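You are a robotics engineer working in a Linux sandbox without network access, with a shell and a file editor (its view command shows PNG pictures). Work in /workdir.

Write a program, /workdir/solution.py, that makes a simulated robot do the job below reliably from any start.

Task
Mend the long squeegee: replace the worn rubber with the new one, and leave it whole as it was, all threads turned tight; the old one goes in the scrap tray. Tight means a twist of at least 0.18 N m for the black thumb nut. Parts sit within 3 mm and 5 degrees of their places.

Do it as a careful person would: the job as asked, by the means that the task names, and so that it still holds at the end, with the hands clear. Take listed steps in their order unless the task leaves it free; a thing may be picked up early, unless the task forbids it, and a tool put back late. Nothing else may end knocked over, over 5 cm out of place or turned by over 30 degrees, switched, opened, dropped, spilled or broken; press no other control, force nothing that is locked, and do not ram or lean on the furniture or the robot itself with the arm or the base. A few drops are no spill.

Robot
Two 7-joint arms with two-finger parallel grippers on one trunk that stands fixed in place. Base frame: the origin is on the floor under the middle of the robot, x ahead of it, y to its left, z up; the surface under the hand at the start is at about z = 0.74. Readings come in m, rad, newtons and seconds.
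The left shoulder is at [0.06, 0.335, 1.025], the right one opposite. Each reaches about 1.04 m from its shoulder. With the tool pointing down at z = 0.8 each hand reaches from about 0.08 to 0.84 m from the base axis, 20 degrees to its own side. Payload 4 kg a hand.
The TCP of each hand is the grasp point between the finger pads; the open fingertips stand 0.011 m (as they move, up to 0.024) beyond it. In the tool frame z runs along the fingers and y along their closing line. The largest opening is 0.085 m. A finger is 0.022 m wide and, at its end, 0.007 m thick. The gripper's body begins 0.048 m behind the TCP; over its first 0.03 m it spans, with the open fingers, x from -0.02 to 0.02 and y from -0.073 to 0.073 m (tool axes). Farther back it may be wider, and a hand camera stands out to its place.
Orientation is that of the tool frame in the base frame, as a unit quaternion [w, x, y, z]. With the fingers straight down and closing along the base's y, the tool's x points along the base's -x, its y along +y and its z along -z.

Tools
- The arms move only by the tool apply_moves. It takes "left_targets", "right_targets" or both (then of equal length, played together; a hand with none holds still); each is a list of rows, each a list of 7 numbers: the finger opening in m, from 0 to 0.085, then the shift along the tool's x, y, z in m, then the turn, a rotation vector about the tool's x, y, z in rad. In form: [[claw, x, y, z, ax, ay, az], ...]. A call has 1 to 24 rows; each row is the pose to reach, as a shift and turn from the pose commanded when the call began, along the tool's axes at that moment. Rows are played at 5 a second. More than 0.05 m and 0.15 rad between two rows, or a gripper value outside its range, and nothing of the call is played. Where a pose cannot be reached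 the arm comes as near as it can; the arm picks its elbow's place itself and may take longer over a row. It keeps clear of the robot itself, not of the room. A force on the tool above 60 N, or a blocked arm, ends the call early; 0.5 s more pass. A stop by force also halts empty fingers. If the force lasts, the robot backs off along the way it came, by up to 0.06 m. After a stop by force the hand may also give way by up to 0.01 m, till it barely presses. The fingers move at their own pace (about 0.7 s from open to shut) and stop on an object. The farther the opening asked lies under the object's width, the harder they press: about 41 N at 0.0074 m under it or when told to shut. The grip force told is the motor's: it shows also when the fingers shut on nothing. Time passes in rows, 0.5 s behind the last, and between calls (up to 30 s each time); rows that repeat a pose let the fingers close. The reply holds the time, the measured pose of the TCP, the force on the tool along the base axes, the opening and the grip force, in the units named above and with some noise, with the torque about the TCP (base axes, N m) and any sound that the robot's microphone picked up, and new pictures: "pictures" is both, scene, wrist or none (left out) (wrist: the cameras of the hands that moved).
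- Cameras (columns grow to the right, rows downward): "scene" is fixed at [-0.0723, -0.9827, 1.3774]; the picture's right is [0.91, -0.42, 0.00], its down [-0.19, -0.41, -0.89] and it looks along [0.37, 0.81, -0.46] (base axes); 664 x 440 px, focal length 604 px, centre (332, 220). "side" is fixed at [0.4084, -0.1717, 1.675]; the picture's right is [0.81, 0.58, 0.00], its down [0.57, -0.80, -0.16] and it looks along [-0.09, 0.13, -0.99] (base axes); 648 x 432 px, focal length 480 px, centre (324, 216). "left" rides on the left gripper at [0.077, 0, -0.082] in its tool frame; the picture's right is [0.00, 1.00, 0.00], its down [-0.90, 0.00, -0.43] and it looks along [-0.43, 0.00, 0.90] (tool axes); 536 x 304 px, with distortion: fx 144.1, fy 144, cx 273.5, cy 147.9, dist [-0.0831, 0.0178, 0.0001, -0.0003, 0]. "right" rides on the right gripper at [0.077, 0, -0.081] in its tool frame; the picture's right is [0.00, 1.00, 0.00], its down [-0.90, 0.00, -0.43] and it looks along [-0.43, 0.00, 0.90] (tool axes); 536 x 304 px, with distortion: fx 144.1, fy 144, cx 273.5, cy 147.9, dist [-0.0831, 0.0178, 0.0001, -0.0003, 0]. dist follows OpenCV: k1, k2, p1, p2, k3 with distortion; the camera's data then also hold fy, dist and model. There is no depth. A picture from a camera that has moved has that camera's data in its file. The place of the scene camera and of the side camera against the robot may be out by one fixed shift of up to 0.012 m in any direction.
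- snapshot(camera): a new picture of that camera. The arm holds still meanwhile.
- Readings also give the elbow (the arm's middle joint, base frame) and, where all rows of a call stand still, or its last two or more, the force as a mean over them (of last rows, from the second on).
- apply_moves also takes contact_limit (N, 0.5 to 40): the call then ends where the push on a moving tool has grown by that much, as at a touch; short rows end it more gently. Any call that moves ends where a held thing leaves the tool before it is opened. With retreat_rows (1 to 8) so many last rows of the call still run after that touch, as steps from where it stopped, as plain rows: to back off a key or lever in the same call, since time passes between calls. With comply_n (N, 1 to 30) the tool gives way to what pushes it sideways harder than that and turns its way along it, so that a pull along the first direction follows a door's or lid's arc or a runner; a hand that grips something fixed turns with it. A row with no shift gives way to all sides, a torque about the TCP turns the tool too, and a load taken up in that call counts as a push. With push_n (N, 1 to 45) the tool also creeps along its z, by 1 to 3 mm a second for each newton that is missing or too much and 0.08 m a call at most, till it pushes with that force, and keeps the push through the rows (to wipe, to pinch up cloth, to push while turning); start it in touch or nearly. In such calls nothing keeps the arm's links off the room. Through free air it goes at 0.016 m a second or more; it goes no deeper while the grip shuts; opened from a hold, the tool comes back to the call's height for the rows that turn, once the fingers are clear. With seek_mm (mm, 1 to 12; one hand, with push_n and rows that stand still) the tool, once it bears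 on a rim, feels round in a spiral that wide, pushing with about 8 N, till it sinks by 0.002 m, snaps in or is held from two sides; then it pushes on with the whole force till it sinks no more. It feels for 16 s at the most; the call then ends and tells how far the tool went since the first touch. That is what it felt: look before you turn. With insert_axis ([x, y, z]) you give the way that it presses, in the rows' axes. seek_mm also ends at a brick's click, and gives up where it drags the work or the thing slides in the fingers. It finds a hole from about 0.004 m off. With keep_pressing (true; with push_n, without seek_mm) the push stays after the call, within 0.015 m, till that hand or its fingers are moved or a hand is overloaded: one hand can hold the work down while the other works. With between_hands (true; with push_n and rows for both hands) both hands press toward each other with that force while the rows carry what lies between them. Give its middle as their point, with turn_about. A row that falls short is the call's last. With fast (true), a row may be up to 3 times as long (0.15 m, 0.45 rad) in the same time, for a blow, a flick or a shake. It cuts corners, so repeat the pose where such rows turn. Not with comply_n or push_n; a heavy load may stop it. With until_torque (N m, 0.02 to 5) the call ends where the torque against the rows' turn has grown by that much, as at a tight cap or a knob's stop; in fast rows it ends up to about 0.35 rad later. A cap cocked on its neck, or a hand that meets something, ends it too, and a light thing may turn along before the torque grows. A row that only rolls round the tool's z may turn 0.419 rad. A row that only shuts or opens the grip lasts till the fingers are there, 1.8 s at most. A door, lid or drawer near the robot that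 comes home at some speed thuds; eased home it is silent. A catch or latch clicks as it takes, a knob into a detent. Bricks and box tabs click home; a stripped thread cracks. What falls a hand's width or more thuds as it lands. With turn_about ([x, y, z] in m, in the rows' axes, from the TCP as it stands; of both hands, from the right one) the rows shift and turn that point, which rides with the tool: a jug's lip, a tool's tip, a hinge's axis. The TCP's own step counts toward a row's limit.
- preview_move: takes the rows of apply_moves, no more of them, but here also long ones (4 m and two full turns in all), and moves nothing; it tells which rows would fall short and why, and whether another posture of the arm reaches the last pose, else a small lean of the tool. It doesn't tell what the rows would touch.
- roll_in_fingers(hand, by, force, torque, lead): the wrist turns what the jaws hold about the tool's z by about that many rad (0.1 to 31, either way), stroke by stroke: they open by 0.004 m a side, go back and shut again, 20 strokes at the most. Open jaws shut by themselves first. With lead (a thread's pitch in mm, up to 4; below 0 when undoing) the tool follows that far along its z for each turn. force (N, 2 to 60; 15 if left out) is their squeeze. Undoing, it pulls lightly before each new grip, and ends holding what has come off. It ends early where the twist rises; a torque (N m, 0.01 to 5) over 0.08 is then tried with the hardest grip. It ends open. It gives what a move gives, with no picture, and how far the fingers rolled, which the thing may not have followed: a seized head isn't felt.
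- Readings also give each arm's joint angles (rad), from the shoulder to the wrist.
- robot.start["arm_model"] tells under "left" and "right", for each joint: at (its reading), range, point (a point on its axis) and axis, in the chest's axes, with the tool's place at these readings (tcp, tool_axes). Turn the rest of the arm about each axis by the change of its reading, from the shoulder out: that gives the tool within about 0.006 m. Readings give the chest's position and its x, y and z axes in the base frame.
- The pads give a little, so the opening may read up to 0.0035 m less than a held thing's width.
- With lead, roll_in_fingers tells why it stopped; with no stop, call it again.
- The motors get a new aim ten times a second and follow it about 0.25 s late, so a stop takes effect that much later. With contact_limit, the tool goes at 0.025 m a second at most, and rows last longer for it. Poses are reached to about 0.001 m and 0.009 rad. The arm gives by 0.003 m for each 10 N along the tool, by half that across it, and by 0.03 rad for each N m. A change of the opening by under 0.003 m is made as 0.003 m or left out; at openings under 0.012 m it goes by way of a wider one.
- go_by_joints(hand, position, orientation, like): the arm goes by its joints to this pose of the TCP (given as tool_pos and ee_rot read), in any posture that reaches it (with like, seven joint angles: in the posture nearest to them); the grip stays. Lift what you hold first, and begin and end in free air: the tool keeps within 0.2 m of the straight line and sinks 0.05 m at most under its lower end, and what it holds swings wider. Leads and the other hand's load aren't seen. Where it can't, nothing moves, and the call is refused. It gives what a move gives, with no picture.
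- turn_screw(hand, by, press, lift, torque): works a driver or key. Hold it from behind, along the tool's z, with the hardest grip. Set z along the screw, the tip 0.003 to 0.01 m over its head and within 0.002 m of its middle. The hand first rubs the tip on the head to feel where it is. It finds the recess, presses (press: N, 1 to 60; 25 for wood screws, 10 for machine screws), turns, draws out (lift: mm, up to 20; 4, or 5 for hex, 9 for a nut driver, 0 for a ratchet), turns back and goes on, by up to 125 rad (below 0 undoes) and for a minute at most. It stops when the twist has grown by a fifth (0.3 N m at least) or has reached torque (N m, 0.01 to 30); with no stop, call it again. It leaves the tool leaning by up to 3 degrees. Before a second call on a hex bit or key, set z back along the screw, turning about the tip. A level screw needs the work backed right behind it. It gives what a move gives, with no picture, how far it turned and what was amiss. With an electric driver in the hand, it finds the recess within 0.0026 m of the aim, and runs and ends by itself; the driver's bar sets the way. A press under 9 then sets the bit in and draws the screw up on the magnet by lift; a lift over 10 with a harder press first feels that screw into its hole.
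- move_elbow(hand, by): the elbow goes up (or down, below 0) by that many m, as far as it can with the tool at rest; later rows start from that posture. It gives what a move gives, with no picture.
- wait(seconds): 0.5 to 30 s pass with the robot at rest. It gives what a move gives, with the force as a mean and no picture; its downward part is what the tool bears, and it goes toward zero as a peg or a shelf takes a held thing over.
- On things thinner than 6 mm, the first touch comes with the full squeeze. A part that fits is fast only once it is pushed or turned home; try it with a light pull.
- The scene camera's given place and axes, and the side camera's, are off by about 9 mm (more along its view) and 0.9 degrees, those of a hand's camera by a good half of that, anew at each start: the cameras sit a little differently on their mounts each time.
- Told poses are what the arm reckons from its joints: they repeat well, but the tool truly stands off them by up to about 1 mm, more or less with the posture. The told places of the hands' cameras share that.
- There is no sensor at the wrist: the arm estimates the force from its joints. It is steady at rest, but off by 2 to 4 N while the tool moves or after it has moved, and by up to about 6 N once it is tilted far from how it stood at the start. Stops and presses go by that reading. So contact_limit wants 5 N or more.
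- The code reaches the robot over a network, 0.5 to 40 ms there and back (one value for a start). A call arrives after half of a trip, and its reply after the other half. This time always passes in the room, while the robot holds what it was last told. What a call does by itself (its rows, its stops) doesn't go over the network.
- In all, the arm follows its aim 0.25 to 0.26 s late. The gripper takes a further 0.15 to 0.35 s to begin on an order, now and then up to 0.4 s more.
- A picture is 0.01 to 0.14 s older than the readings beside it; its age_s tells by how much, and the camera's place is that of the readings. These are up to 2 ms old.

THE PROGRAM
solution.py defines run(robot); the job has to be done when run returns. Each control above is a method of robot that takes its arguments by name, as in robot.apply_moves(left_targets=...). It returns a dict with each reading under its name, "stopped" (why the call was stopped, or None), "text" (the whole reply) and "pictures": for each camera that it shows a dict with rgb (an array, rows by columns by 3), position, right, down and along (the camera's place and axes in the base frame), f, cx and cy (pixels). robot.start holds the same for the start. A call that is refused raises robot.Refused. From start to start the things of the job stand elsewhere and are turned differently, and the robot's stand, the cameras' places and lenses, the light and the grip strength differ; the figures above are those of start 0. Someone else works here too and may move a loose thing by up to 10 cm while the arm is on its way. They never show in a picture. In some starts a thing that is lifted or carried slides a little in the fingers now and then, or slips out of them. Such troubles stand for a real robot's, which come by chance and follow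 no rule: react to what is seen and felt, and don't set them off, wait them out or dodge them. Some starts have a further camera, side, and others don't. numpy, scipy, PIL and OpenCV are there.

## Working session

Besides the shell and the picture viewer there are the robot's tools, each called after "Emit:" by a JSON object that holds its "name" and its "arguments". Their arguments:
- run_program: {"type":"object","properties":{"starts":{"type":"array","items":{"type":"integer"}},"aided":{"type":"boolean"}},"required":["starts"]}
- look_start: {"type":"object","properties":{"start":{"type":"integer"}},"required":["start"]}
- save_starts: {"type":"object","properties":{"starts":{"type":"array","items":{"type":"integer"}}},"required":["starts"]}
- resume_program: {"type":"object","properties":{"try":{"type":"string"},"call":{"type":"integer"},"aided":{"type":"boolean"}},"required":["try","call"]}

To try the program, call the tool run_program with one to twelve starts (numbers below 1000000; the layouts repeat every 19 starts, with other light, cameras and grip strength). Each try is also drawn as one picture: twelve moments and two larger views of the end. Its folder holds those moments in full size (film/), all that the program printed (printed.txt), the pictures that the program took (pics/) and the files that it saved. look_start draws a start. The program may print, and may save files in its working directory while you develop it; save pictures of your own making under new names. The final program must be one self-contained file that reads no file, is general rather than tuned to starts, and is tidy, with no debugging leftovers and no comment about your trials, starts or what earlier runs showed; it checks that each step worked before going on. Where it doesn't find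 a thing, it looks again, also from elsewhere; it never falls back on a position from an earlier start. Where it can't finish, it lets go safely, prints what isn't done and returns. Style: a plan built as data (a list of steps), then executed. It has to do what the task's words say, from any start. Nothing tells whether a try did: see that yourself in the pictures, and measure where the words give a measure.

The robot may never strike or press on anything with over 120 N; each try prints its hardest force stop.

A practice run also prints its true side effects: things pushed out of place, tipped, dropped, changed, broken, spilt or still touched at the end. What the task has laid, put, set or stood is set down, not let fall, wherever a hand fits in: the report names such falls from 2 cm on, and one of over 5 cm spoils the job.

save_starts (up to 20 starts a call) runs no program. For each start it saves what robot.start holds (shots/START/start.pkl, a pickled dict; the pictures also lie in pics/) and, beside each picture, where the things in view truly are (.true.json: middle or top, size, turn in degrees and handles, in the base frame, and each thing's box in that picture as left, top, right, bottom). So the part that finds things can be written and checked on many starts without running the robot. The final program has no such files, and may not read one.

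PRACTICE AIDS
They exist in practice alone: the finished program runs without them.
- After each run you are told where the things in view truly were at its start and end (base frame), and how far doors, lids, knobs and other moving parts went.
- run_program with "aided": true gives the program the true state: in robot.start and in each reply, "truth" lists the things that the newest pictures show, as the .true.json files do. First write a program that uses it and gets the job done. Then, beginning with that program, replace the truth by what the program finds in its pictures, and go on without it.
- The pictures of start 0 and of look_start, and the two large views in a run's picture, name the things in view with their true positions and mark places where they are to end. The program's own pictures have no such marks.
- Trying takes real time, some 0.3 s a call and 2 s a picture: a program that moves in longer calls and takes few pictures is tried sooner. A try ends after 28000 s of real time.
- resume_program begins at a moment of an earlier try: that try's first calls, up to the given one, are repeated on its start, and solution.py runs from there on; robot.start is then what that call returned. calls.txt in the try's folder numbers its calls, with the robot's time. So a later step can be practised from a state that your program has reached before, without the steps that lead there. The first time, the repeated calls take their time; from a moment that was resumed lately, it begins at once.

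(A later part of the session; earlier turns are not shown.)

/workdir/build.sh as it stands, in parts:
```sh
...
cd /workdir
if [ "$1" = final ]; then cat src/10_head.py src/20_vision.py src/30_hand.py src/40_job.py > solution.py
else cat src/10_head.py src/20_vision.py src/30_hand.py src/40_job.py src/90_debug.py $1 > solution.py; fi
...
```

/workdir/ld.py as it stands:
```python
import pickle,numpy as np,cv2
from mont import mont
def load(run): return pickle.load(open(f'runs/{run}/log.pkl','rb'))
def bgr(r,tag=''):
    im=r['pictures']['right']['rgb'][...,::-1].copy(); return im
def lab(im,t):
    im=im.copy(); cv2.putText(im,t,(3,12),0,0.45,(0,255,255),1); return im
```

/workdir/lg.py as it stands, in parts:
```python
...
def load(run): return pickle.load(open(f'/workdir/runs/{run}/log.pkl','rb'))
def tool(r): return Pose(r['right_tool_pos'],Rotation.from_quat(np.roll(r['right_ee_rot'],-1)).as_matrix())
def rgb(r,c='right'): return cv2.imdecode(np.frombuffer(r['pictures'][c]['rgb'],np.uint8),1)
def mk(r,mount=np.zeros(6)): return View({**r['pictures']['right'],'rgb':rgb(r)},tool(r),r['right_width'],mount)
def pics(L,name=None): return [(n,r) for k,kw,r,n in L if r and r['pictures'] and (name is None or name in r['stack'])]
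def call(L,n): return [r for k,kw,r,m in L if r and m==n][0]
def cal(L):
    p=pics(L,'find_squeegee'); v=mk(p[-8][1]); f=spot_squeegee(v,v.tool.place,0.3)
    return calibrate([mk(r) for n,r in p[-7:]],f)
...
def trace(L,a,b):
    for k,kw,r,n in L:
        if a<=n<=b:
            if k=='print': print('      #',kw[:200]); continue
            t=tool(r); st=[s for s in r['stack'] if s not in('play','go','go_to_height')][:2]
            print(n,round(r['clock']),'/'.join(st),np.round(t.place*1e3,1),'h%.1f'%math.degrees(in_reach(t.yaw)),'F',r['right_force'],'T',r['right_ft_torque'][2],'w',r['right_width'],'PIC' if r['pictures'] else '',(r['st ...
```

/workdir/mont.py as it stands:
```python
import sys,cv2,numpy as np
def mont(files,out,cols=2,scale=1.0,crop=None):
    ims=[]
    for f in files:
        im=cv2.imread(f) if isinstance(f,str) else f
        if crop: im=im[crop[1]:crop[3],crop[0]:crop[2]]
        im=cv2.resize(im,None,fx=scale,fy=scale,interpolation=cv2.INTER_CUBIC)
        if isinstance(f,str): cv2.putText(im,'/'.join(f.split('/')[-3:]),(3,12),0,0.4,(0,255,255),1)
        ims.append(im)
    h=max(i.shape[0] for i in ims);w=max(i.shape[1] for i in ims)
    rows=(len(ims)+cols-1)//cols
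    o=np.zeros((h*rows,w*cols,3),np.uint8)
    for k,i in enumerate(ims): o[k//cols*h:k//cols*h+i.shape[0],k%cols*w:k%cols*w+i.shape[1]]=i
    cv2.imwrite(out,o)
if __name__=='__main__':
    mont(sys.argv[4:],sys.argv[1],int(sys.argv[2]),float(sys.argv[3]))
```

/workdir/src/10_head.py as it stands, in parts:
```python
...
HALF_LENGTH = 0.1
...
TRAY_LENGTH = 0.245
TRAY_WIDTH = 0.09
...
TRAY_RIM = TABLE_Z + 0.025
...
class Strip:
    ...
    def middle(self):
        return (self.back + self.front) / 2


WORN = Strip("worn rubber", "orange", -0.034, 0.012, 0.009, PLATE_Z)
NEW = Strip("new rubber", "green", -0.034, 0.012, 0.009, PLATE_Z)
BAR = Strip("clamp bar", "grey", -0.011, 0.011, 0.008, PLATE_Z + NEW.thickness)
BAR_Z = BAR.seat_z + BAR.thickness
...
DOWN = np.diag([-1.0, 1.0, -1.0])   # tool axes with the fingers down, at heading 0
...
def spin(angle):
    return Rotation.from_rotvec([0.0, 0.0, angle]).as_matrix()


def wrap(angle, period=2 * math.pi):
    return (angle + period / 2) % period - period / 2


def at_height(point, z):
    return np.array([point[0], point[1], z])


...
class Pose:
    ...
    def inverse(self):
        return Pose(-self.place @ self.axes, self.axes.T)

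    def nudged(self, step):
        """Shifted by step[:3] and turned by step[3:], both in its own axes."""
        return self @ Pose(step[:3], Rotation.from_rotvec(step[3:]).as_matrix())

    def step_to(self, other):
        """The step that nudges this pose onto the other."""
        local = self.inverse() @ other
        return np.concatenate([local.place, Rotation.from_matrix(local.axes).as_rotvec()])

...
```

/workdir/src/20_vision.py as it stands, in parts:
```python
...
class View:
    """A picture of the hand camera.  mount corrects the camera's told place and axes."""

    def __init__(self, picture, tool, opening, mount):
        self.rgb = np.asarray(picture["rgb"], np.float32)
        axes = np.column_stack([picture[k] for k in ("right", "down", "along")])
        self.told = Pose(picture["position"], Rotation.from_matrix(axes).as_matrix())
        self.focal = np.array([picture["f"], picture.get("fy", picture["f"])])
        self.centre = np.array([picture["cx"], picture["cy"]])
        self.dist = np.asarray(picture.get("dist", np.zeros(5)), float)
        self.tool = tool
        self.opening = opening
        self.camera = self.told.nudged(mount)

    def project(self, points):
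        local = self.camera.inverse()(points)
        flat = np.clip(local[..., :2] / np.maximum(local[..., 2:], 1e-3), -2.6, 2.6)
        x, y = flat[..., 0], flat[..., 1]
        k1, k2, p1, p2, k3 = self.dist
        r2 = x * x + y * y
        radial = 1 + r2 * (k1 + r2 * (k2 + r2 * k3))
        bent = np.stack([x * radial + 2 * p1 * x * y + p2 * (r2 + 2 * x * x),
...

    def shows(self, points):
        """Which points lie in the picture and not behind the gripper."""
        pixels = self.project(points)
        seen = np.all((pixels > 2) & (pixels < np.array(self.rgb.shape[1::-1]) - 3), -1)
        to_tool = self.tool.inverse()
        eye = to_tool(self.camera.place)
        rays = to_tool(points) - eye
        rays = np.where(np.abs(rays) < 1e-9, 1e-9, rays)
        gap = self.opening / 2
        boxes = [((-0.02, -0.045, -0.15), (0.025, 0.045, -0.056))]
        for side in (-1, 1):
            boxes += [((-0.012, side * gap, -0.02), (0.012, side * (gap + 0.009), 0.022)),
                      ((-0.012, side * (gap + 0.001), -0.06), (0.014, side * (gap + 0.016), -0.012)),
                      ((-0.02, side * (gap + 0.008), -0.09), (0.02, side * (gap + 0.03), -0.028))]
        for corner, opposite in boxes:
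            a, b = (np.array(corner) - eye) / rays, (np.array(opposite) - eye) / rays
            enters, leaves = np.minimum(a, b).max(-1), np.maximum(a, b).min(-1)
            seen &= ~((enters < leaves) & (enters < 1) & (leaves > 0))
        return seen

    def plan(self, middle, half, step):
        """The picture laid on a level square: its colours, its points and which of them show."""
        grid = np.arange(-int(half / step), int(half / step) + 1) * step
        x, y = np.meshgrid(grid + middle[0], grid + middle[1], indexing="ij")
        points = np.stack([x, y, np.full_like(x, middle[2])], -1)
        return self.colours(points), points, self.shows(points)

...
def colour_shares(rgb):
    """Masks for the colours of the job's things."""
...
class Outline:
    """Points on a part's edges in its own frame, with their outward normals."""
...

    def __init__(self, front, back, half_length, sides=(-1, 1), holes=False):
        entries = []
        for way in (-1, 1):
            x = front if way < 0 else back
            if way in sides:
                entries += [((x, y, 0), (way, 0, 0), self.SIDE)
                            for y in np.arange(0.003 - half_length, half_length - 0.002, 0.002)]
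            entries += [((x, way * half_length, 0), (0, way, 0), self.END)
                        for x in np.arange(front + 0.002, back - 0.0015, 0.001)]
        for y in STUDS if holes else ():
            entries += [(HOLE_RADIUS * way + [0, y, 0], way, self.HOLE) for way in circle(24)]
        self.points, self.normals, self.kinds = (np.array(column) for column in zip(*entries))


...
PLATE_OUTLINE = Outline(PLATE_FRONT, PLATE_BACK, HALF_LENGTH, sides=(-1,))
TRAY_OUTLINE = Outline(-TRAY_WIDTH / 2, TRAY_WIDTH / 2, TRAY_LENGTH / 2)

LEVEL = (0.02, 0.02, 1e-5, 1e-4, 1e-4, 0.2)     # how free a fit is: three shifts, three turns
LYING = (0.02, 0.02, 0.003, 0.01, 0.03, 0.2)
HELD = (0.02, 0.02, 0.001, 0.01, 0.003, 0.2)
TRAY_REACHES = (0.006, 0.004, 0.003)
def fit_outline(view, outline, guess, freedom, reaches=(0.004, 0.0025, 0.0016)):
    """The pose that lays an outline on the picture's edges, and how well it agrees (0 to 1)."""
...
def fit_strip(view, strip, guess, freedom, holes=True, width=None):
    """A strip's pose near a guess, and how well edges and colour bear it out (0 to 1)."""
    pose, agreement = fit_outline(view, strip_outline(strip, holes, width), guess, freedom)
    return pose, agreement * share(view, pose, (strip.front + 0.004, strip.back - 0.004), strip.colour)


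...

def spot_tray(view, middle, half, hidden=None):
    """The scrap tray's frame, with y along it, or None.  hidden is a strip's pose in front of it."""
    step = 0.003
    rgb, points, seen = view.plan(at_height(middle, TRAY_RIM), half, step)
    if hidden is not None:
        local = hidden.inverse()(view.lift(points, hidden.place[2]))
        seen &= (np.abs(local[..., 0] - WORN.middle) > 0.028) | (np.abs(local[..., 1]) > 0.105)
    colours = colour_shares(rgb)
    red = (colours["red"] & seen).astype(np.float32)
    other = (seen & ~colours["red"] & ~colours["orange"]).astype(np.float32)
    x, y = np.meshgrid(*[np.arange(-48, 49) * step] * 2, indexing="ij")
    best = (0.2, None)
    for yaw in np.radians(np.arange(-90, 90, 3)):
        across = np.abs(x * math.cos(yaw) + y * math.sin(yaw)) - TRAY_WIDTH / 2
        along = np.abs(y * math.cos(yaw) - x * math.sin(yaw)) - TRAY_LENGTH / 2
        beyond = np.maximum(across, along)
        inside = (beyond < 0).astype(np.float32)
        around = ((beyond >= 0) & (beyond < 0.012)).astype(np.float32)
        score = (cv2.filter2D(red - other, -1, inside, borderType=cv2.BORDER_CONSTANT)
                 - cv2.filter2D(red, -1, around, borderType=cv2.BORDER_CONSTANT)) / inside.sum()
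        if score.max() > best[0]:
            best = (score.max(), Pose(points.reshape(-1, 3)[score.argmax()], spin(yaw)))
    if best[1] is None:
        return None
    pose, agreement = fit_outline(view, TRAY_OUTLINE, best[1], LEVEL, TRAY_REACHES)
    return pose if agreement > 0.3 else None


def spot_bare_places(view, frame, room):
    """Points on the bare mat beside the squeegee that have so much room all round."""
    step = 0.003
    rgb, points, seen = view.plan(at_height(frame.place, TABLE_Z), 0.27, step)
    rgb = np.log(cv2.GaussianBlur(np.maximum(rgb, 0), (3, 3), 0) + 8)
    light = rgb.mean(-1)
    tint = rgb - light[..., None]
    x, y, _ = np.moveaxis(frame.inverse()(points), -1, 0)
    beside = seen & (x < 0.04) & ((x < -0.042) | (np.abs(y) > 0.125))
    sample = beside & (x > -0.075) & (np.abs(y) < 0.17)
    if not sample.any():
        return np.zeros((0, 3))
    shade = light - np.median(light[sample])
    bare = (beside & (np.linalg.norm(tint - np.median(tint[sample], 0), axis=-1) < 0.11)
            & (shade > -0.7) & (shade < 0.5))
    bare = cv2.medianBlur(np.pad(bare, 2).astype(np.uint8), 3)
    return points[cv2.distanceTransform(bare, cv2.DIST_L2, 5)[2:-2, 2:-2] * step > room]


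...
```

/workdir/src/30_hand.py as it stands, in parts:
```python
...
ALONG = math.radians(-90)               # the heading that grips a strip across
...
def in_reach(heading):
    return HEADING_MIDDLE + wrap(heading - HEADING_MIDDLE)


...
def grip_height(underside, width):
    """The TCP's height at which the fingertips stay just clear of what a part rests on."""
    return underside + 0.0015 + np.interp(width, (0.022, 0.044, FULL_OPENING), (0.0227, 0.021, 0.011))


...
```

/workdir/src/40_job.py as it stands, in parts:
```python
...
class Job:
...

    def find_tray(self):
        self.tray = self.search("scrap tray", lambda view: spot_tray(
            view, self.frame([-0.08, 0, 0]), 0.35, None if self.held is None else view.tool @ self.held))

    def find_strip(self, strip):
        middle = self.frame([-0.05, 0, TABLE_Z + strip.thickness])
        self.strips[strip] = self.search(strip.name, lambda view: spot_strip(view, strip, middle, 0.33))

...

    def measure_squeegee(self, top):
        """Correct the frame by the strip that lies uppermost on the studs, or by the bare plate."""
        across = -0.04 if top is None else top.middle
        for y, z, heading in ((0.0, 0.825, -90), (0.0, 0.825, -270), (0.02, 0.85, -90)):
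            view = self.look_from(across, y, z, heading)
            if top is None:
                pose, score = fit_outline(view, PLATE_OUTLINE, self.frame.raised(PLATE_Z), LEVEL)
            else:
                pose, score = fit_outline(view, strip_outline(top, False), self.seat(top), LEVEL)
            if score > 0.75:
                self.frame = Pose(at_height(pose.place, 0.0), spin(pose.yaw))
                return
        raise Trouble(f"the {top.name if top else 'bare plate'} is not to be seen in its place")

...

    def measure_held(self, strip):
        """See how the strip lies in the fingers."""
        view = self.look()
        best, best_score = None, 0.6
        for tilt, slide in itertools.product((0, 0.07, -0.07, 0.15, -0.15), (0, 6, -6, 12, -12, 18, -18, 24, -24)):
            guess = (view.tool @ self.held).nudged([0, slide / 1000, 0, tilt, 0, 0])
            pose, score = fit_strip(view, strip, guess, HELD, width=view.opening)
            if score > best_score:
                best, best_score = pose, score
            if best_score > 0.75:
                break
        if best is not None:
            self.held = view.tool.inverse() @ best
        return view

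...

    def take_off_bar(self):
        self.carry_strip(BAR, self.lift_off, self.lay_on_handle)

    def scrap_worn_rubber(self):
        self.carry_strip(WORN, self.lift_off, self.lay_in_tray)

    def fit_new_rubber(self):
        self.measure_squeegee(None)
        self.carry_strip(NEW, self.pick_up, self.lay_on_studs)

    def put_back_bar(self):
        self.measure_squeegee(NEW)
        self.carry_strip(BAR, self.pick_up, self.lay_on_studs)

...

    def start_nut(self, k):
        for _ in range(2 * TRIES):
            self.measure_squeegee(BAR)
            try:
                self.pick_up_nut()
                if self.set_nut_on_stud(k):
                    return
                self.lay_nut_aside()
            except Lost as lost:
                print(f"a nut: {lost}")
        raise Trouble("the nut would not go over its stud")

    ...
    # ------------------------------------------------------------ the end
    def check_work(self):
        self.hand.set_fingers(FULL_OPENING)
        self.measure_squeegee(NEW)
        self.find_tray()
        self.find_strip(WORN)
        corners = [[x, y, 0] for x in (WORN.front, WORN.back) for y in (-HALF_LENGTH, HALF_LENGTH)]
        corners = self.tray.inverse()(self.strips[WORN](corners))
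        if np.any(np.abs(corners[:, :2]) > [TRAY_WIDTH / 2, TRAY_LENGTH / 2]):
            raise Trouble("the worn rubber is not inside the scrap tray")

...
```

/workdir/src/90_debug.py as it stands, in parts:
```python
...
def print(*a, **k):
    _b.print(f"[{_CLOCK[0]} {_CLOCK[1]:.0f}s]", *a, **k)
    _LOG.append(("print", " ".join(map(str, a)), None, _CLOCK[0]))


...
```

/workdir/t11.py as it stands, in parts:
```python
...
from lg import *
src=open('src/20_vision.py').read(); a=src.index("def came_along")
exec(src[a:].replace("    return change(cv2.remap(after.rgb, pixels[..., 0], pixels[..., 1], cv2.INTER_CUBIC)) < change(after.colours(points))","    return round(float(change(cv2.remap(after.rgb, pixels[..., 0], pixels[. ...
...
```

View /workdir/v/a.png

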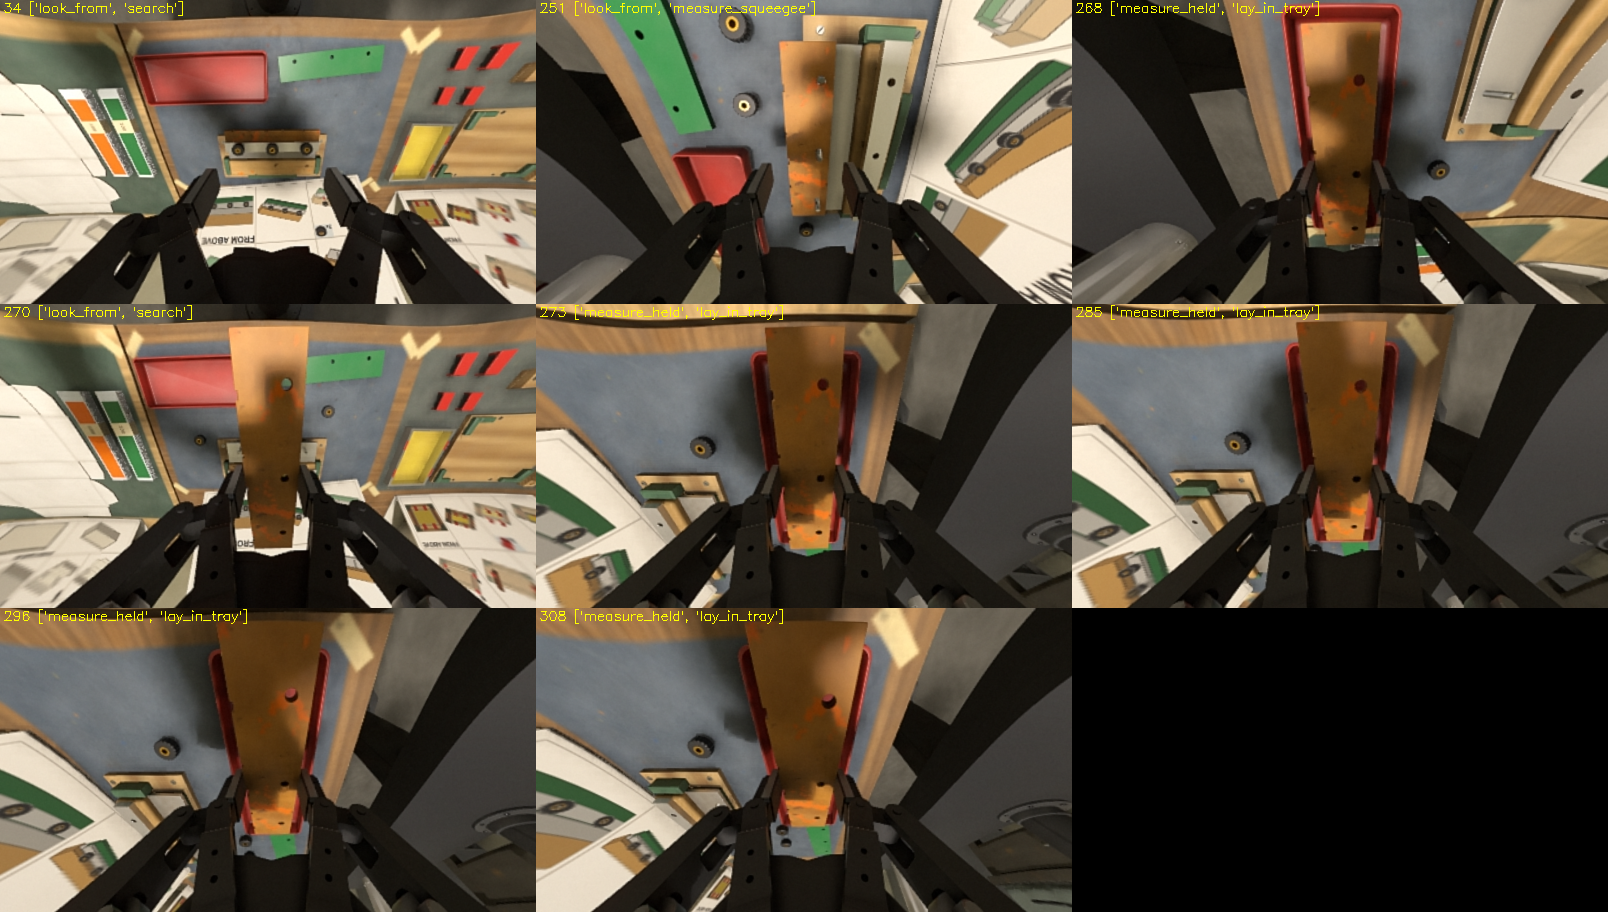

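```bash
cd /workdir && for s in 20 21 22 23 24 25 26 27 28 29 30 31; do echo "== $s: $(grep -v 'done:\|nut in hand\|axis\|run on\|twist\|! apply\|^\.\.\.\|^\[.done' runs/014_start$s/printed.txt | cut -d']' -f2- | sed 's/  */ /g' | cut -c1-90 | tr '\n' '|')"; done; echo; for s in 20 21 22 23 24 26 27 29 30 31; do echo "$s: $(grep 'twist\|run on' runs/014_start$s/printed.txt | sed 's/.*twist \([-0-9.]*\).*/\1/; s/.*run on \([A-Za-z]\).* h \(.*\)/<\1\2>/' | tr '\n' ' ')"; done; cat runs/014_start*/printed.txt | grep "nut in hand" | sed 's/.*hand//' | tr -d '[]' | awk '{d=sqrt($1*$1+$2*$2); if(d>0.6||$1=="None")print}' | tr '\n' '|'
```

```text
== 20:  nut rests -0.0002| nut rests -0.0002| nut rests -0.0001|
== 21:  nut rests -0.0002| nut rests 0.0022| after seek -0.0003| nut rests 0.0022| after seek -0.0000|
== 22:  nut rests -0.0003| nut rests -0.0000| nut rests -0.0000|
== 23:  nut rests -0.0002| nut rests 0.0026| after seek -0.0006| nut rests 0.0020| after seek -0.0005|
== 24:  nut rests 0.0028| after seek -0.0003| nut rests 0.0031| after seek -0.0001| nut rests 0.0029| after seek -0.0004|
== 25:  Could not put the worn rubber in the scrap tray: no way into the scrap tray was found.||
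== 26:  nut rests 0.0000| nut rests 0.0025| after seek -0.0001| nut rests 0.0026| after seek 0.0004|
== 27:  the clamp bar: it slipped out of the fingers| nut rests 0.0025| after seek -0.0004| nut rests -0.0002| nut rests 0.0000|
== 28:  Could not put the worn rubber in the scrap tray: no way into the scrap tray was found.||
== 29:  nut rests -0.0000| nut rests -0.0004| nut rests 0.0031| after seek -0.0005|
== 30:  nut rests 0.0023| after seek -0.0006| nut rests -0.0001| nut rests -0.0003|
== 31:  nut rests 0.0001| nut rests 0.0032| after seek -0.0001| nut rests 0.0029| after seek -0.0002|

20: <F-117> 0.11 0.00 <F-242> 0.30 0.43 <F-244> 0.25 0.38 0.36 <F-253> 0.30 0.38 
21: <F-246> 0.27 0.60 0.54 <F-242> 0.36 0.44 <F-241> 0.23 0.17 0.41 0.53 
22: <F-240> 0.54 0.54 <F-108> 0.05 <F-248> 0.25 0.40 0.52 <F-258> 0.34 0.45 
23: <F-236> 0.38 0.40 <F-247> 0.26 0.44 0.50 <F-267> 0.37 0.43 
24: <F-239> 0.39 0.24 0.46 <F-251> 0.39 0.37 <F-258> 0.49 0.52 
26: <F-251> 0.29 0.51 0.42 <F-254> 0.32 0.45 <F-202> 0.01 <F-248> 0.24 0.46 0.54 
27: <F-245> 0.23 0.13 0.03 <F2> 0.59 0.48 <F-239> -0.06 <F-256> 0.50 0.32 <F-261> 0.46 0.40 
29: <F-253> 0.33 0.46 <F-250> 0.23 0.51 0.36 <F-257> 0.43 0.30 
30: <F-245> 0.51 0.53 <F-240> 0.27 0.39 0.55 <F-51> 0.01 <F-243> 0.37 0.51 
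31: <F-247> 0.35 0.38 <F-253> 0.38 0.58 <F-254> 0.09 <T-268> 0.50 0.48 
  0.6 -0.2 -0. | -0.7  0.1 -0. | 0.8 0.4 0. |
```

```bash
cd /workdir && cat > t12.py <<'EOF'
from lg import *
import sys,collections
for run in sys.argv[1:]:
    L=load(run)
    c=collections.Counter()
    for n,r in pics(L):
        st=[s for s in r['stack'] if s not in('play','look','look_from','search','carry_strip')]
        c[st[0]+'<'+st[-1]]+=1
    print(run,' '.join(f'{k}:{v}' for k,v in c.items() if not k.startswith(('find_squeegee',))))
EOF
python3 t12.py 014_start2{0,1,2,3,4,6,7,9} 014_start3{0,1} | sed 's/measure_squeegee/ms/g; s/measure_held/mh/g; s/nut_comes_off<unscrew/off/; s/nut_on_stud<unscrew/nos/; s/lay_nut_aside<lay_nut_aside/aside/; s/put_back_bar/pbb/g; s/take_off_bar/tob/g; s/scrap_worn_rubber/swr/g; s/fit_new_rubber/fnr/g; s/start_nut/sn/g; s/check_work/cw/g; s/find_tray/ft/g; s/find_strip/fs/g'
```

```text
014_start20 fs<fs:1 ft<ft:1 nos:3 off:6 aside:3 ms<tob:1 mh<tob:1 ms<swr:1 mh<swr:1 ms<fnr:1 pick_up<fnr:1 mh<fnr:1 ms<pbb:1 pick_up<pbb:1 mh<pbb:1 ms<sn:3 pick_up_nut<sn:6 nut_has_slid<sn:6 screw_down<screw_down:3 ms<cw:3 ft<cw:1 fs<cw:2
014_start21 fs<fs:1 ft<ft:1 nos:3 off:6 aside:3 ms<tob:1 mh<tob:1 ms<swr:1 mh<swr:1 ms<fnr:1 pick_up<fnr:1 mh<fnr:1 ms<pbb:1 pick_up<pbb:1 mh<pbb:1 ms<sn:3 pick_up_nut<sn:6 nut_has_slid<sn:6 screw_down<screw_down:3 ms<cw:3 ft<cw:1 fs<cw:1
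014_start22 fs<fs:1 ft<ft:1 nos:3 off:6 aside:3 ms<tob:1 mh<tob:1 ms<swr:1 mh<swr:1 ms<fnr:1 pick_up<fnr:2 mh<fnr:1 ms<pbb:1 pick_up<pbb:1 mh<pbb:1 ms<sn:3 pick_up_nut<sn:6 nut_has_slid<sn:6 screw_down<screw_down:3 ms<cw:1 ft<cw:1 fs<cw:1
014_start23 fs<fs:1 ft<ft:1 nos:3 off:6 aside:3 ms<tob:1 mh<tob:1 ms<swr:1 mh<swr:1 ms<fnr:1 pick_up<fnr:1 mh<fnr:1 ms<pbb:1 pick_up<pbb:1 mh<pbb:1 ms<sn:3 pick_up_nut<sn:6 nut_has_slid<sn:6 screw_down<screw_down:3 ms<cw:1 ft<cw:1 fs<cw:1
014_start24 fs<fs:1 ft<ft:1 nos:3 off:6 aside:3 ms<tob:1 mh<tob:1 ms<swr:1 mh<swr:1 ms<fnr:1 pick_up<fnr:2 mh<fnr:1 ms<pbb:1 pick_up<pbb:1 mh<pbb:1 ms<sn:3 pick_up_nut<sn:6 nut_has_slid<sn:6 screw_down<screw_down:3 ms<cw:2 ft<cw:1 fs<cw:2
014_start26 fs<fs:1 ft<ft:1 nos:3 off:6 aside:3 ms<tob:1 mh<tob:1 ms<swr:1 mh<swr:1 ms<fnr:1 pick_up<fnr:1 mh<fnr:1 ms<pbb:1 pick_up<pbb:1 mh<pbb:1 ms<sn:3 pick_up_nut<sn:7 nut_has_slid<sn:6 screw_down<screw_down:3 find_nut<sn:1 ms<cw:1 ft<cw:1 fs<cw:1
014_start27 fs<fs:1 ft<ft:1 nos:3 off:6 aside:3 ms<tob:1 mh<tob:1 ms<swr:1 mh<swr:1 ms<fnr:1 pick_up<fnr:1 mh<fnr:1 ms<pbb:1 pick_up<pbb:2 fs<pbb:1 mh<pbb:1 ms<sn:3 pick_up_nut<sn:6 nut_has_slid<sn:6 screw_down<screw_down:3 ms<cw:1 ft<cw:1 fs<cw:1
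014_start29 fs<fs:1 ft<ft:1 nos:3 off:6 aside:3 ms<tob:1 mh<tob:1 ms<swr:1 mh<swr:1 ms<fnr:1 pick_up<fnr:2 fs<fnr:1 mh<fnr:1 ms<pbb:1 pick_up<pbb:1 mh<pbb:1 ms<sn:3 pick_up_nut<sn:6 nut_has_slid<sn:6 screw_down<screw_down:3 ms<cw:1 ft<cw:1 fs<cw:2
014_start30 fs<fs:1 ft<ft:1 nos:3 off:6 aside:3 ms<tob:1 mh<tob:1 ms<swr:1 mh<swr:1 ms<fnr:1 pick_up<fnr:1 mh<fnr:1 ms<pbb:1 pick_up<pbb:1 mh<pbb:1 ms<sn:3 pick_up_nut<sn:6 nut_has_slid<sn:6 screw_down<screw_down:3 ms<cw:3 ft<cw:1 fs<cw:1
014_start31 fs<fs:1 ft<ft:1 nos:3 off:6 aside:3 ms<tob:1 mh<tob:1 ms<swr:1 mh<swr:1 ms<fnr:1 pick_up<fnr:1 mh<fnr:1 ms<pbb:1 pick_up<pbb:1 mh<pbb:1 ms<sn:3 pick_up_nut<sn:6 nut_has_slid<sn:6 screw_down<screw_down:3 ms<cw:1 ft<cw:1 fs<cw:1
```

```bash
cd /workdir && python3 -c "
from lg import *
ims=[]
def add(L,n,tag):
    r=call(L,n); ims.append(lab(rgb(r)[...,::-1].copy(),f'{tag} {n} '+str([s for s in r['stack'] if s not in ('play','look','look_from')][:2])))
for s in (22,24,29):
    L=load(f'014_start{s}')
    ns=[n for n,r in pics(L,'find_strip')][:1]+[n for n,r in pics(L,'fit_new_rubber') if 'pick_up' in r['stack']]
    for n in ns[:3]: add(L,n,s)
L=load('014_start27'); ns=[n for n,r in pics(L,'put_back_bar')]; print(ns)
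for n in ns[1:4]: add(L,n,27)
trace(L,ns[1],ns[3])
L=load('014_start26'); n0=[n for n,r in pics(L,'find_nut')][0]; ns=[n for n,r in pics(L)]; i=ns.index(n0)
for n in ns[i-1:i+2]: add(L,n,26)
mont(ims,'v/a.png',3)
" | cut -c1-160
```

```text
[311, 315, 327, 331, 346]
315 569 look/look [587.6 -10.7 837. ] h-89.4 F [0.7, -2.2, -1.3] T -0.2 w 0.0365 PIC 
316 570 settle_at/grasp [588.6 -11.5 817.7] h-89.9 F [1.9, -0.7, -0.3] T -0.1 w 0.0365  
317 571 settle_at/grasp [588.4 -11.3 817.6] h-89.9 F [1.7, -0.9, -0.2] T -0.09 w 0.0365  
318 573 feel_down/grasp [587.8 -10.9 796.8] h-89.9 F [1.5, -1.7, 0.6] T 0.15 w 0.0365  
319 574 settle_at/grasp [588.2 -10.7 797.4] h-89.9 F [1.3, -1.7, 0.7] T 0.14 w 0.0365  
320 575 set_fingers/grasp [588.2 -10.8 797.4] h-89.9 F [1.5, -1.7, 0.7] T 0.13 w 0.0221  
321 576 rise/pick_up [588.3 -10.4 816.8] h-89.9 F [-0.6, -2.5, -1.0] T -0.18 w 0.0221  
322 577 move/lay_on_studs [572.9 -11.9 816.8] h-90.0 F [1.1, -1.8, -0.3] T -0.01 w 0.0  stopped in row 1 (right hand): the held thing left the tool;
      #    ! apply_moves ['move', 'lay_on_studs', 'carry_strip'] stopped in row 1 (right hand): the held thing left the tool; the commanded pose is now the meas
323 577 set_fingers/check_stop [572.8 -11.9 816.6] h-89.9 F [0.4, -0.2, 0.6] T -0.14 w 0.0  
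      # the clamp bar: it slipped out of the fingers
324 578 rise/search [572.8 -11.8 830.4] h-89.9 F [0.8, -1.7, -0.3] T -0.1 w 0.0  
325 580 set_fingers/search [572.7 -11.7 830.1] h-89.9 F [0.7, -1.7, -0.3] T -0.12 w 0.0848  
326 583 move/travel [470.1 -11.3 970.2] h0.1 F [1.1, -1.1, -0.4] T -0.08 w 0.0848  
327 584 look/look [470.1 -11.1 969.7] h-0.0 F [1.5, -1.3, -0.2] T -0.02 w 0.0848 PIC 
328 586 set_fingers/pick_up [470.1 -11.1 969.7] h-0.0 F [1.4, -1.5, -0.3] T -0.03 w 0.0365  
329 591 move/travel [538.3 -10.3 892.6] h-155.5 F [-0.1, 0.0, -0.8] T 0.13 w 0.0365  
330 594 move/travel [587.9 -10.4 836.2] h-268.7 F [-0.2, -2.1, 1.5] T -0.25 w 0.0365  
331 595 look/look [588.1 -10.6 836.9] h-268.7 F [0.7, -1.9, 0.5] T -0.12 w 0.0365 PIC 
```

View /workdir/v/a.png

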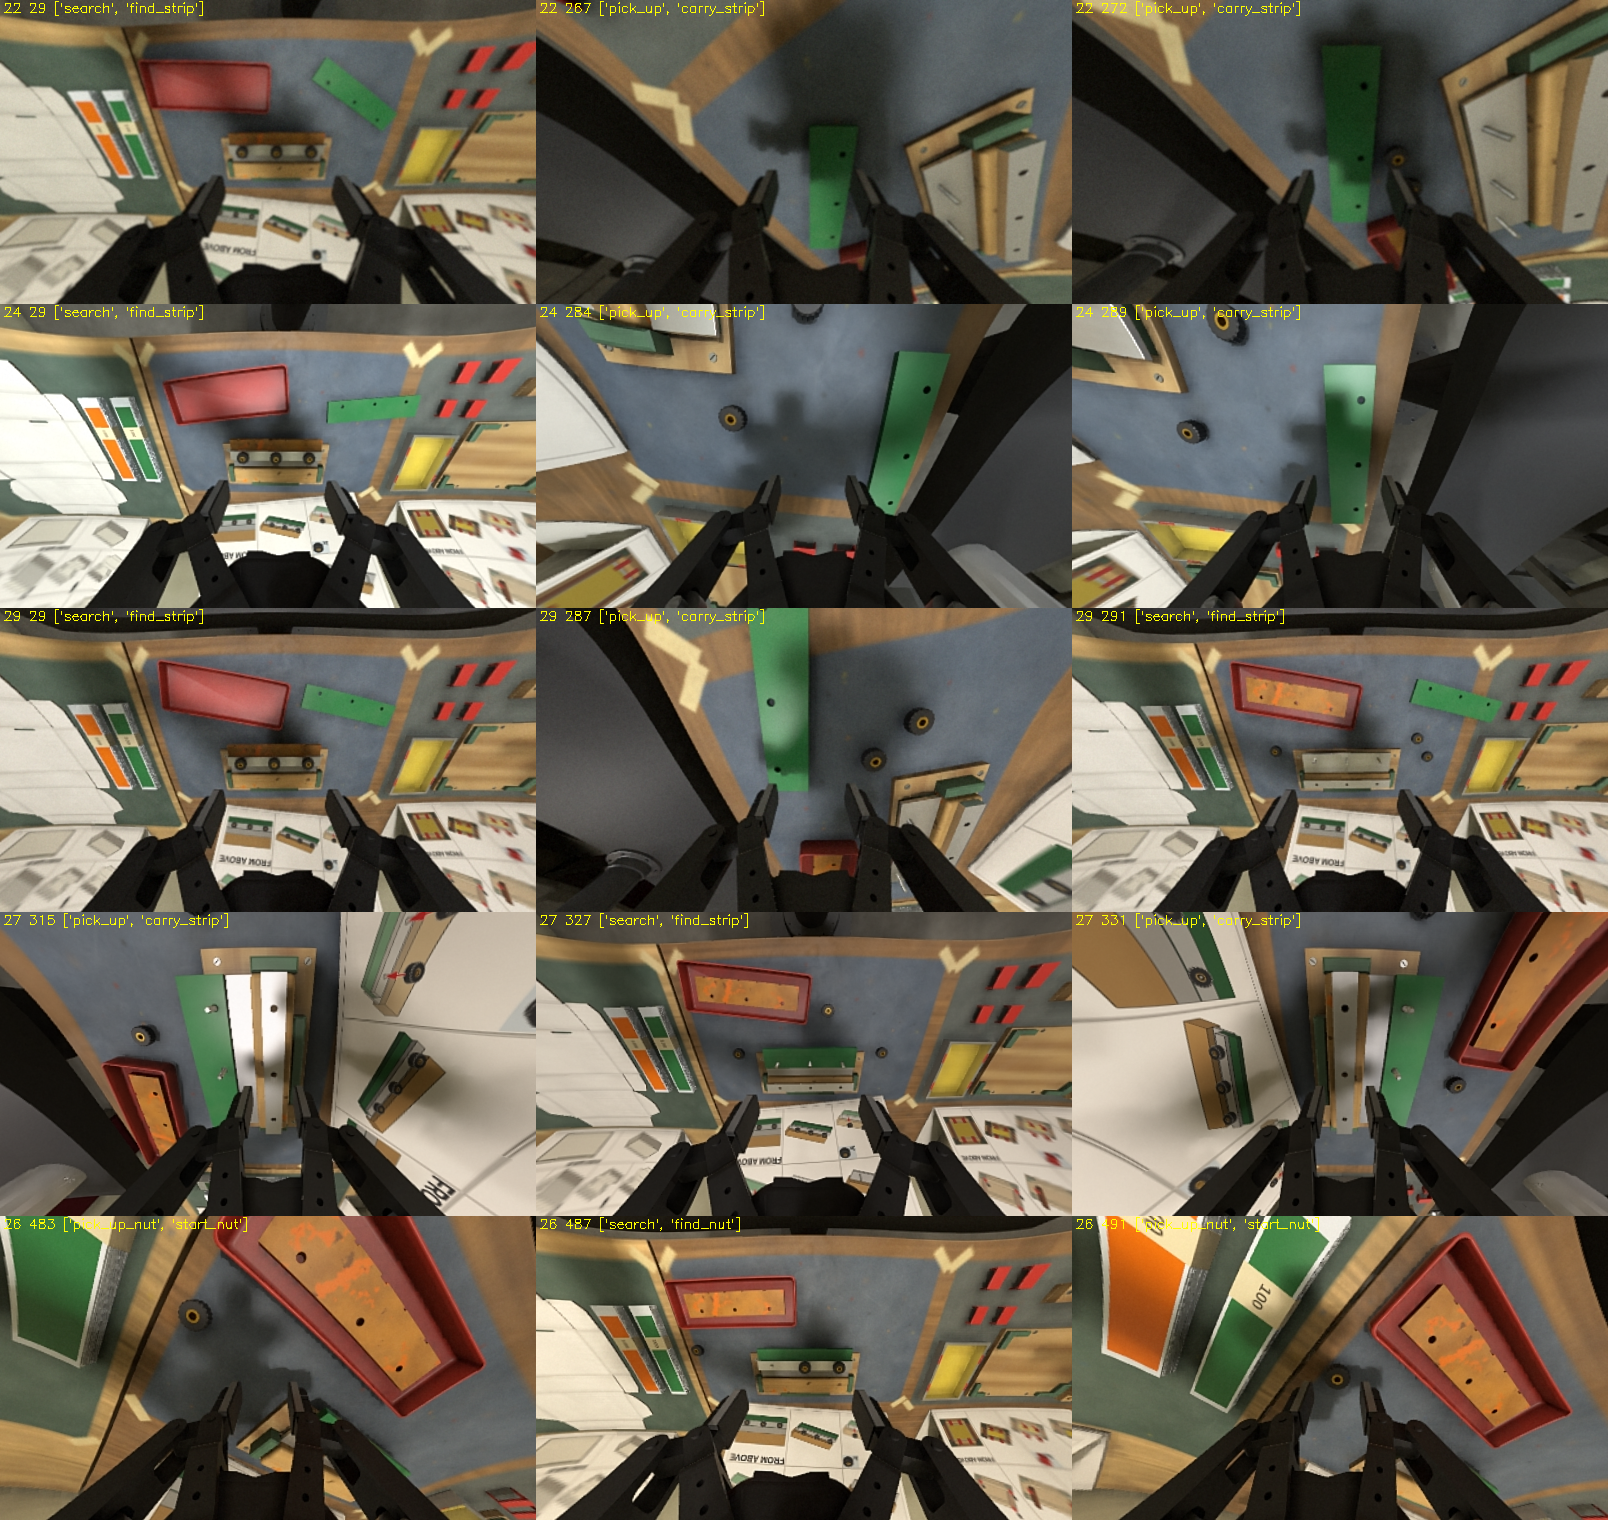

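```bash
cd /workdir && python3 - <<'EOF'
s=open('src/20_vision.py').read()
a=s.index('    def shows(self, points):'); b=s.index('    def plan(self')
s=s[:a]+'''    def shows(self, points):
        """Which points lie in the picture with nothing known in front of them."""
        pixels = self.project(points)
        seen = np.all((pixels > 2) & (pixels < np.array(self.rgb.shape[1::-1]) - 3), -1)
        for box in self.blocks:
            seen &= ~box.crossed(self.camera.place, points)
        return seen

'''+s[b:]
s=s.replace('''        self.camera = self.told.nudged(mount)

''','''        self.camera = self.told.nudged(mount)
        gap = opening / 2
        self.blocks = [Box(tool, (-0.02, -0.045, -0.15), (0.025, 0.045, -0.056))]
        for side in (-1, 1):
            self.blocks += [Box(tool, (-0.012, side * gap, -0.02), (0.012, side * (gap + 0.009), 0.022)),
                            Box(tool, (-0.012, side * (gap + 0.001), -0.06), (0.014, side * (gap + 0.016), -0.012)),
                            Box(tool, (-0.02, side * (gap + 0.008), -0.09), (0.02, side * (gap + 0.03), -0.028))]

''',1)
s=s.replace('''    """A picture of the hand camera.  mount corrects the camera's told place and axes."""''','''    """A picture of the hand camera.  mount corrects the camera's told place and axes; blocks are
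    the things in its way, to begin with the gripper."""''')
s=s.replace('''    def __init__(self, front, back, half_length, sides=(-1, 1), holes=False):''','''    def __init__(self, front, back, half_length, sides=(-1, 1), holes=False, corner=0.002):''')
s=s.replace('''np.arange(0.003 - half_length, half_length - 0.002, 0.002)]''','''np.arange(corner + 0.001 - half_length, half_length - corner, 0.002)]''')
s=s.replace('''np.arange(front + 0.002, back - 0.0015, 0.001)]''','''np.arange(front + corner, back - corner + 0.0005, 0.001)]''')
s=s.replace('''TRAY_LENGTH / 2)

LEVEL''','''TRAY_LENGTH / 2, corner=0.008)

LEVEL''')
a=s.index('def spot_tray('); b=s.index('def spot_bare_places')
s=s[:a]+'''def tray_agreement(view, tray):
    """How much redder it is just inside the tray's rim than just outside, at its sides and ends."""
    inside, outside = (tray(TRAY_OUTLINE.points + offset * TRAY_OUTLINE.normals) for offset in (-0.005, 0.006))
    seen = view.shows(inside) & view.shows(outside)
    red = colour_shares(view.colours(np.stack([inside, outside])))["red"]
    kinds = [seen & (TRAY_OUTLINE.kinds == kind) for kind in (Outline.SIDE, Outline.END)]
    return [(red[0] & ~red[1])[kind].sum() / max(kind.sum(), 40) for kind in kinds]


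def spot_tray(view, middle, half):
    """The scrap tray's frame, with y along it, or None."""
    step = 0.003
    rgb, points, seen = view.plan(at_height(middle, TRAY_RIM), half, step)
    colours = colour_shares(rgb)
    red = (colours["red"] & seen).astype(np.float32)
    other = (seen & ~colours["red"]) * np.where(colours["orange"], 0.2, 1).astype(np.float32)
    x, y = np.meshgrid(*[np.arange(-48, 49) * step] * 2, indexing="ij")
    best = (0.15, None)
    for yaw in np.radians(np.arange(-90, 90, 3)):
        across = np.abs(x * math.cos(yaw) + y * math.sin(yaw)) - TRAY_WIDTH / 2
        along = np.abs(y * math.cos(yaw) - x * math.sin(yaw)) - TRAY_LENGTH / 2
        beyond = np.maximum(across, along)
        inside = (beyond < 0).astype(np.float32)
        around = ((beyond >= 0) & (beyond < 0.012)).astype(np.float32)
        score = (cv2.filter2D(red - other, -1, inside, borderType=cv2.BORDER_CONSTANT)
                 - cv2.filter2D(red, -1, around, borderType=cv2.BORDER_CONSTANT)) / inside.sum()
        if score.max() > best[0]:
            best = (score.max(), Pose(points.reshape(-1, 3)[score.argmax()], spin(yaw)))
    if best[1] is None:
        return None
    pose, _ = fit_outline(view, TRAY_OUTLINE, best[1], LEVEL, TRAY_REACHES)
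    return pose if min(tray_agreement(view, pose)) > 0.4 else None


'''+s[b:]
open('src/20_vision.py','w').write(s)
s=open('src/10_head.py').read()
s=s.rstrip()+'''


class Box:
    """A box between two corners in a pose's axes."""

    def __init__(self, pose, corner, opposite):
        self.pose, self.low, self.high = pose, np.minimum(corner, opposite), np.maximum(corner, opposite)

    def crossed(self, eye, points):
        """Which of the lines from the eye to the points go through it."""
        to_box = self.pose.inverse()
        start = to_box(eye)
        rays = to_box(points) - start
        rays = np.where(np.abs(rays) < 1e-9, 1e-9, rays)
        a, b = (self.low - start) / rays, (self.high - start) / rays
        enters, leaves = np.minimum(a, b).max(-1), np.maximum(a, b).min(-1)
        return (enters < leaves) & (enters < 1) & (leaves > 0)


'''
s=s.replace('''        return (self.back + self.front) / 2
''','''        return (self.back + self.front) / 2

    def box(self, pose, margin=0.0):
        return Box(pose, (self.front - margin, -HALF_LENGTH - margin, -self.thickness),
                   (self.back + margin, HALF_LENGTH + margin, 0.0))
''')
open('src/10_head.py','w').write(s)
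EOF
cat > truth.py <<'EOF'
import json,glob
def truth(start):
    out={}
    for f in sorted(glob.glob(f'/workdir/shots/{start%19}/pics/*.true.json')):
        for t in json.load(open(f))['things']: out.setdefault(t['name'],t)
    return out
EOF
cat > t13.py <<'EOF'
from lg import *
from truth import truth
import sys
def held_strip(v,strip):
    g=Pose([0,0,0.0135],np.eye(3))
    pose=Pose(v.tool.place-[0,0,0.0135],spin(in_reach(v.tool.yaw)-ALONG)).nudged([-strip.middle,0,0,0,0,0])
    return fit_strip(v,strip,pose,HELD,width=v.opening)
for run in sys.argv[1:]:
    L=load(run); mount,fr=cal(L); T=truth(int(run.split('start')[1]))['scrap tray']
    def err(p):
        if p is None: return 'None'
        t=Pose([*T['centre'][:2],TRAY_RIM],spin(math.radians(T['yaw']+90))); d=t.inverse()(p.place)*1e3
        return '(%.0f %.0f %.1f)'%(d[0],d[1],math.degrees(wrap(p.yaw-t.yaw,math.pi)))
    out=[]; tray=None
    for n,r in pics(L):
        st=r['stack']
        if 'find_tray' in st or 'lay_in_tray' in st:
            v=mk(r,mount)
            if 'lay_in_tray' in st:
                hp,sc=held_strip(v,WORN); v.blocks.append(WORN.box(hp,0.002))
            if 'find_tray' in st:
                p=spot_tray(v,fr([-0.08,0,0]),0.35); tray=tray or p
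                out.append(f"{n}{'h' if 'lay_in_tray' in st else ''} {err(p)} "+('' if p is None else '%.2f/%.2f'%tuple(tray_agreement(v,p))))
            else:
                out.append(f"{n} above %.2f/%.2f"%tuple(tray_agreement(v,tray))+' off12 %.2f'%tray_agreement(v,tray.nudged([0.012,0,0,0,0,0]))[0])
    print(run,' | '.join(out[:5]))
EOF
python3 t13.py 014_start2{0,1,2,3,4,5,6,7,8,9} 014_start3{0,1}
```

```text
014_start20 32 (1 0 -0.4) 1.00/1.00 | 258 above 1.00/1.00 off12 0.00 | 562 (2 1 -0.2) 1.00/1.00Traceback (most recent call last):
  File "/workdir/t13.py", line 9, in <module>
    L=load(run); mount,fr=cal(L); T=truth(int(run.split('start')[1]))['scrap tray']
                                    ~~~~~~~~~~~~~~~~~~~~~~~~~~~~~~~~~^^^^^^^^^^^^^^
KeyError: 'scrap tray'
```

```bash
cd /workdir && sed -i "s/\['scrap tray'\]/.get('scrap tray',{'centre':[0.267,-0.195],'yaw':-94})/" t13.py && python3 t13.py 014_start2{1,2,3,4,5,6,7,8,9} 014_start3{0,1} 010_start{0,5,14}
```

```text
014_start21 32 (4 0 0.3) 1.00/1.00 | 259 above 1.00/1.00 off12 0.00 | 547 (4 0 0.6) 1.00/1.00
014_start22 32 (-0 -1 0.1) 1.00/1.00 | 252 above 1.00/0.03 off12 0.00 | 551 (0 -1 0.5) 1.00/1.00
014_start23 32 (1 -0 -0.4) 1.00/1.00 | 277 above 1.00/1.00 off12 0.00 | 570 (1 -0 -0.3) 1.00/1.00
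014_start24 32 (-0 0 -0.6) 1.00/1.00 | 268 above 1.00/1.00 off12 0.00 | 572 (0 0 -0.6) 1.00/1.00
014_start25 32 (-1 -1 -0.5) 1.00/1.00 | 257 above 1.00/0.05 off12 0.00 | 259h (-1 1 -0.4) 1.00/1.00 | 261 above 1.00/0.07 off12 0.00 | 263h (-0 1 -0.4) 1.00/1.00
014_start26 32 (0 -1 -0.6) 1.00/1.00 | 273 above 1.00/0.15 off12 0.00 | 567 (1 -1 -0.9) 1.00/1.00
014_start27 32 (0 0 0.3) 1.00/1.00 | 272 above 1.00/1.00 off12 0.00 | 592 (0 1 0.3) 1.00/1.00
014_start28 34 (-1 -2 -0.4) 1.00/1.00 | 268 above 1.00/0.15 off12 0.00 | 270h None  | 273 above 1.00/0.28 off12 0.00 | 285 above 1.00/0.30 off12 0.00
014_start29 32 (-1 -1 -0.4) 1.00/1.00 | 272 above 1.00/1.00 off12 0.00 | 559 (-0 -1 -0.3) 1.00/1.00
014_start30 32 (-1 -0 -0.6) 1.00/1.00 | 262 above 1.00/0.10 off12 0.00 | 559 (-0 -0 -0.6) 1.00/1.00
014_start31 32 (-0 -0 -0.5) 1.00/1.00 | 254 above 1.00/0.55 off12 0.00 | 549 (1 -1 -0.7) 1.00/1.00
010_start0 32 (-1 0 -0.1) 1.00/1.00 | 278 above 1.00/1.00 off12 0.00
010_start5 32 (1 0 -0.2) 1.00/1.00 | 293 above 1.00/1.00 off12 0.00
010_start14 32 (0 1 0.1) 1.00/1.00 | 289 above 1.00/0.15 off12 0.00
```

```bash
cd /workdir && cat > t14.py <<'EOF'
from lg import *
import sys
for run in sys.argv[1:]:
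    L=load(run); mount,fr=cal(L); out=[]
    for n,r in pics(L,'measure_held'):
        v=mk(r,mount); strip={'take_off_bar':BAR,'scrap_worn_rubber':WORN,'fit_new_rubber':NEW,'put_back_bar':BAR}[r['stack'][-1]]
        dz=grip_height(0,strip.width)-strip.thickness
        best=None
        for flip in (0,math.pi):
            g=(v.tool@Pose([0,0,dz],DOWN.T@spin(-ALONG+flip))).nudged([-strip.middle,0,0,0,0,0])
            p,sc=fit_strip(v,strip,g,HELD,width=v.opening)
            if best is None or sc>best[0]: best=(sc,g.step_to(p))
        sc,d=best
        out.append('%s %.2f(%.0f %.0f %.0f %.0f°)'%(strip.name[0],sc,*(d[:3]*1e3),math.degrees(d[3])))
    print(run,' '.join(out[:6]))
EOF
python3 t14.py 014_start2{0,1,2,3,4,5,6,7,8,9} 014_start3{0,1} 010_start{0,5,14}
```

```text
014_start20 c 0.87(0 0 -0 -0°) w 0.91(0 -0 -1 -0°) n 0.93(0 0 -0 -0°) c 0.90(0 -0 -0 -0°)
014_start21 c 0.86(-0 -0 -0 0°) w 0.89(0 0 -0 -0°) n 0.87(0 0 -1 -0°) c 0.88(0 -1 -1 -0°)
014_start22 c 0.75(-1 0 0 -0°) w 0.76(-0 -0 -1 -0°) n 0.84(-0 -1 -1 -0°) c 0.77(-1 -0 -1 -0°)
014_start23 c 0.85(0 -0 -0 -0°) w 0.93(-0 -0 -0 -0°) n 0.90(0 0 -1 -0°) c 0.90(0 -0 0 -0°)
014_start24 c 0.88(-0 -0 -0 0°) w 0.78(-0 -0 -1 -0°) n 0.65(0 0 -1 -0°) c 0.89(-0 0 -2 -0°)
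014_start25 c 0.88(-0 -0 0 -0°) w 0.91(0 -0 -1 -0°) w 0.90(-0 -0 -1 -0°) w 0.89(-0 0 -1 -0°) w 0.90(0 -0 -1 -0°) w 0.92(-0 -0 -1 -0°)
014_start26 c 0.86(-0 0 0 -0°) w 0.81(-0 -0 -0 0°) n 0.84(0 -0 -0 -1°) c 0.84(-0 -0 -0 -0°)
014_start27 c 0.81(-0 0 0 -0°) w 0.85(-0 -0 -1 -0°) n 0.86(0 -0 -1 -0°) c 0.88(0 -1 -2 -0°)
014_start28 c 0.86(-0 1 -0 -0°) w 0.91(0 0 -0 -0°) w 0.74(0 2 1 -0°) w 0.73(-0 0 -0 4°) w 0.29(-1 3 3 1°) w 0.26(-0 3 3 1°)
014_start29 c 0.86(-0 0 1 -0°) w 0.89(0 1 -1 -0°) n 0.83(-0 0 -0 0°) c 0.88(-0 1 0 -0°)
014_start30 c 0.79(-0 -0 0 -0°) w 0.87(0 -0 -0 -1°) n 0.82(0 -0 -0 -0°) c 0.87(0 -0 -0 0°)
014_start31 c 0.89(0 -0 0 0°) w 0.86(-0 0 -1 0°) n 0.89(0 0 -1 -0°) c 0.83(-0 0 -0 -0°)
010_start0 c 0.84(0 0 0 -0°) w 0.90(0 0 -0 -0°) n 0.85(0 0 -1 -1°) c 0.88(-0 -0 -1 -0°)
010_start5 c 0.84(-0 1 0 -0°) w 0.79(-0 -0 -0 -0°) n 0.88(-0 1 0 -0°) c 0.81(0 -0 -1 0°)
010_start14 c 0.89(-0 -0 -0 0°) w 0.91(-0 -1 -1 -0°) n 0.89(0 -0 -1 -0°) c 0.85(0 -1 -0 -0°)
```

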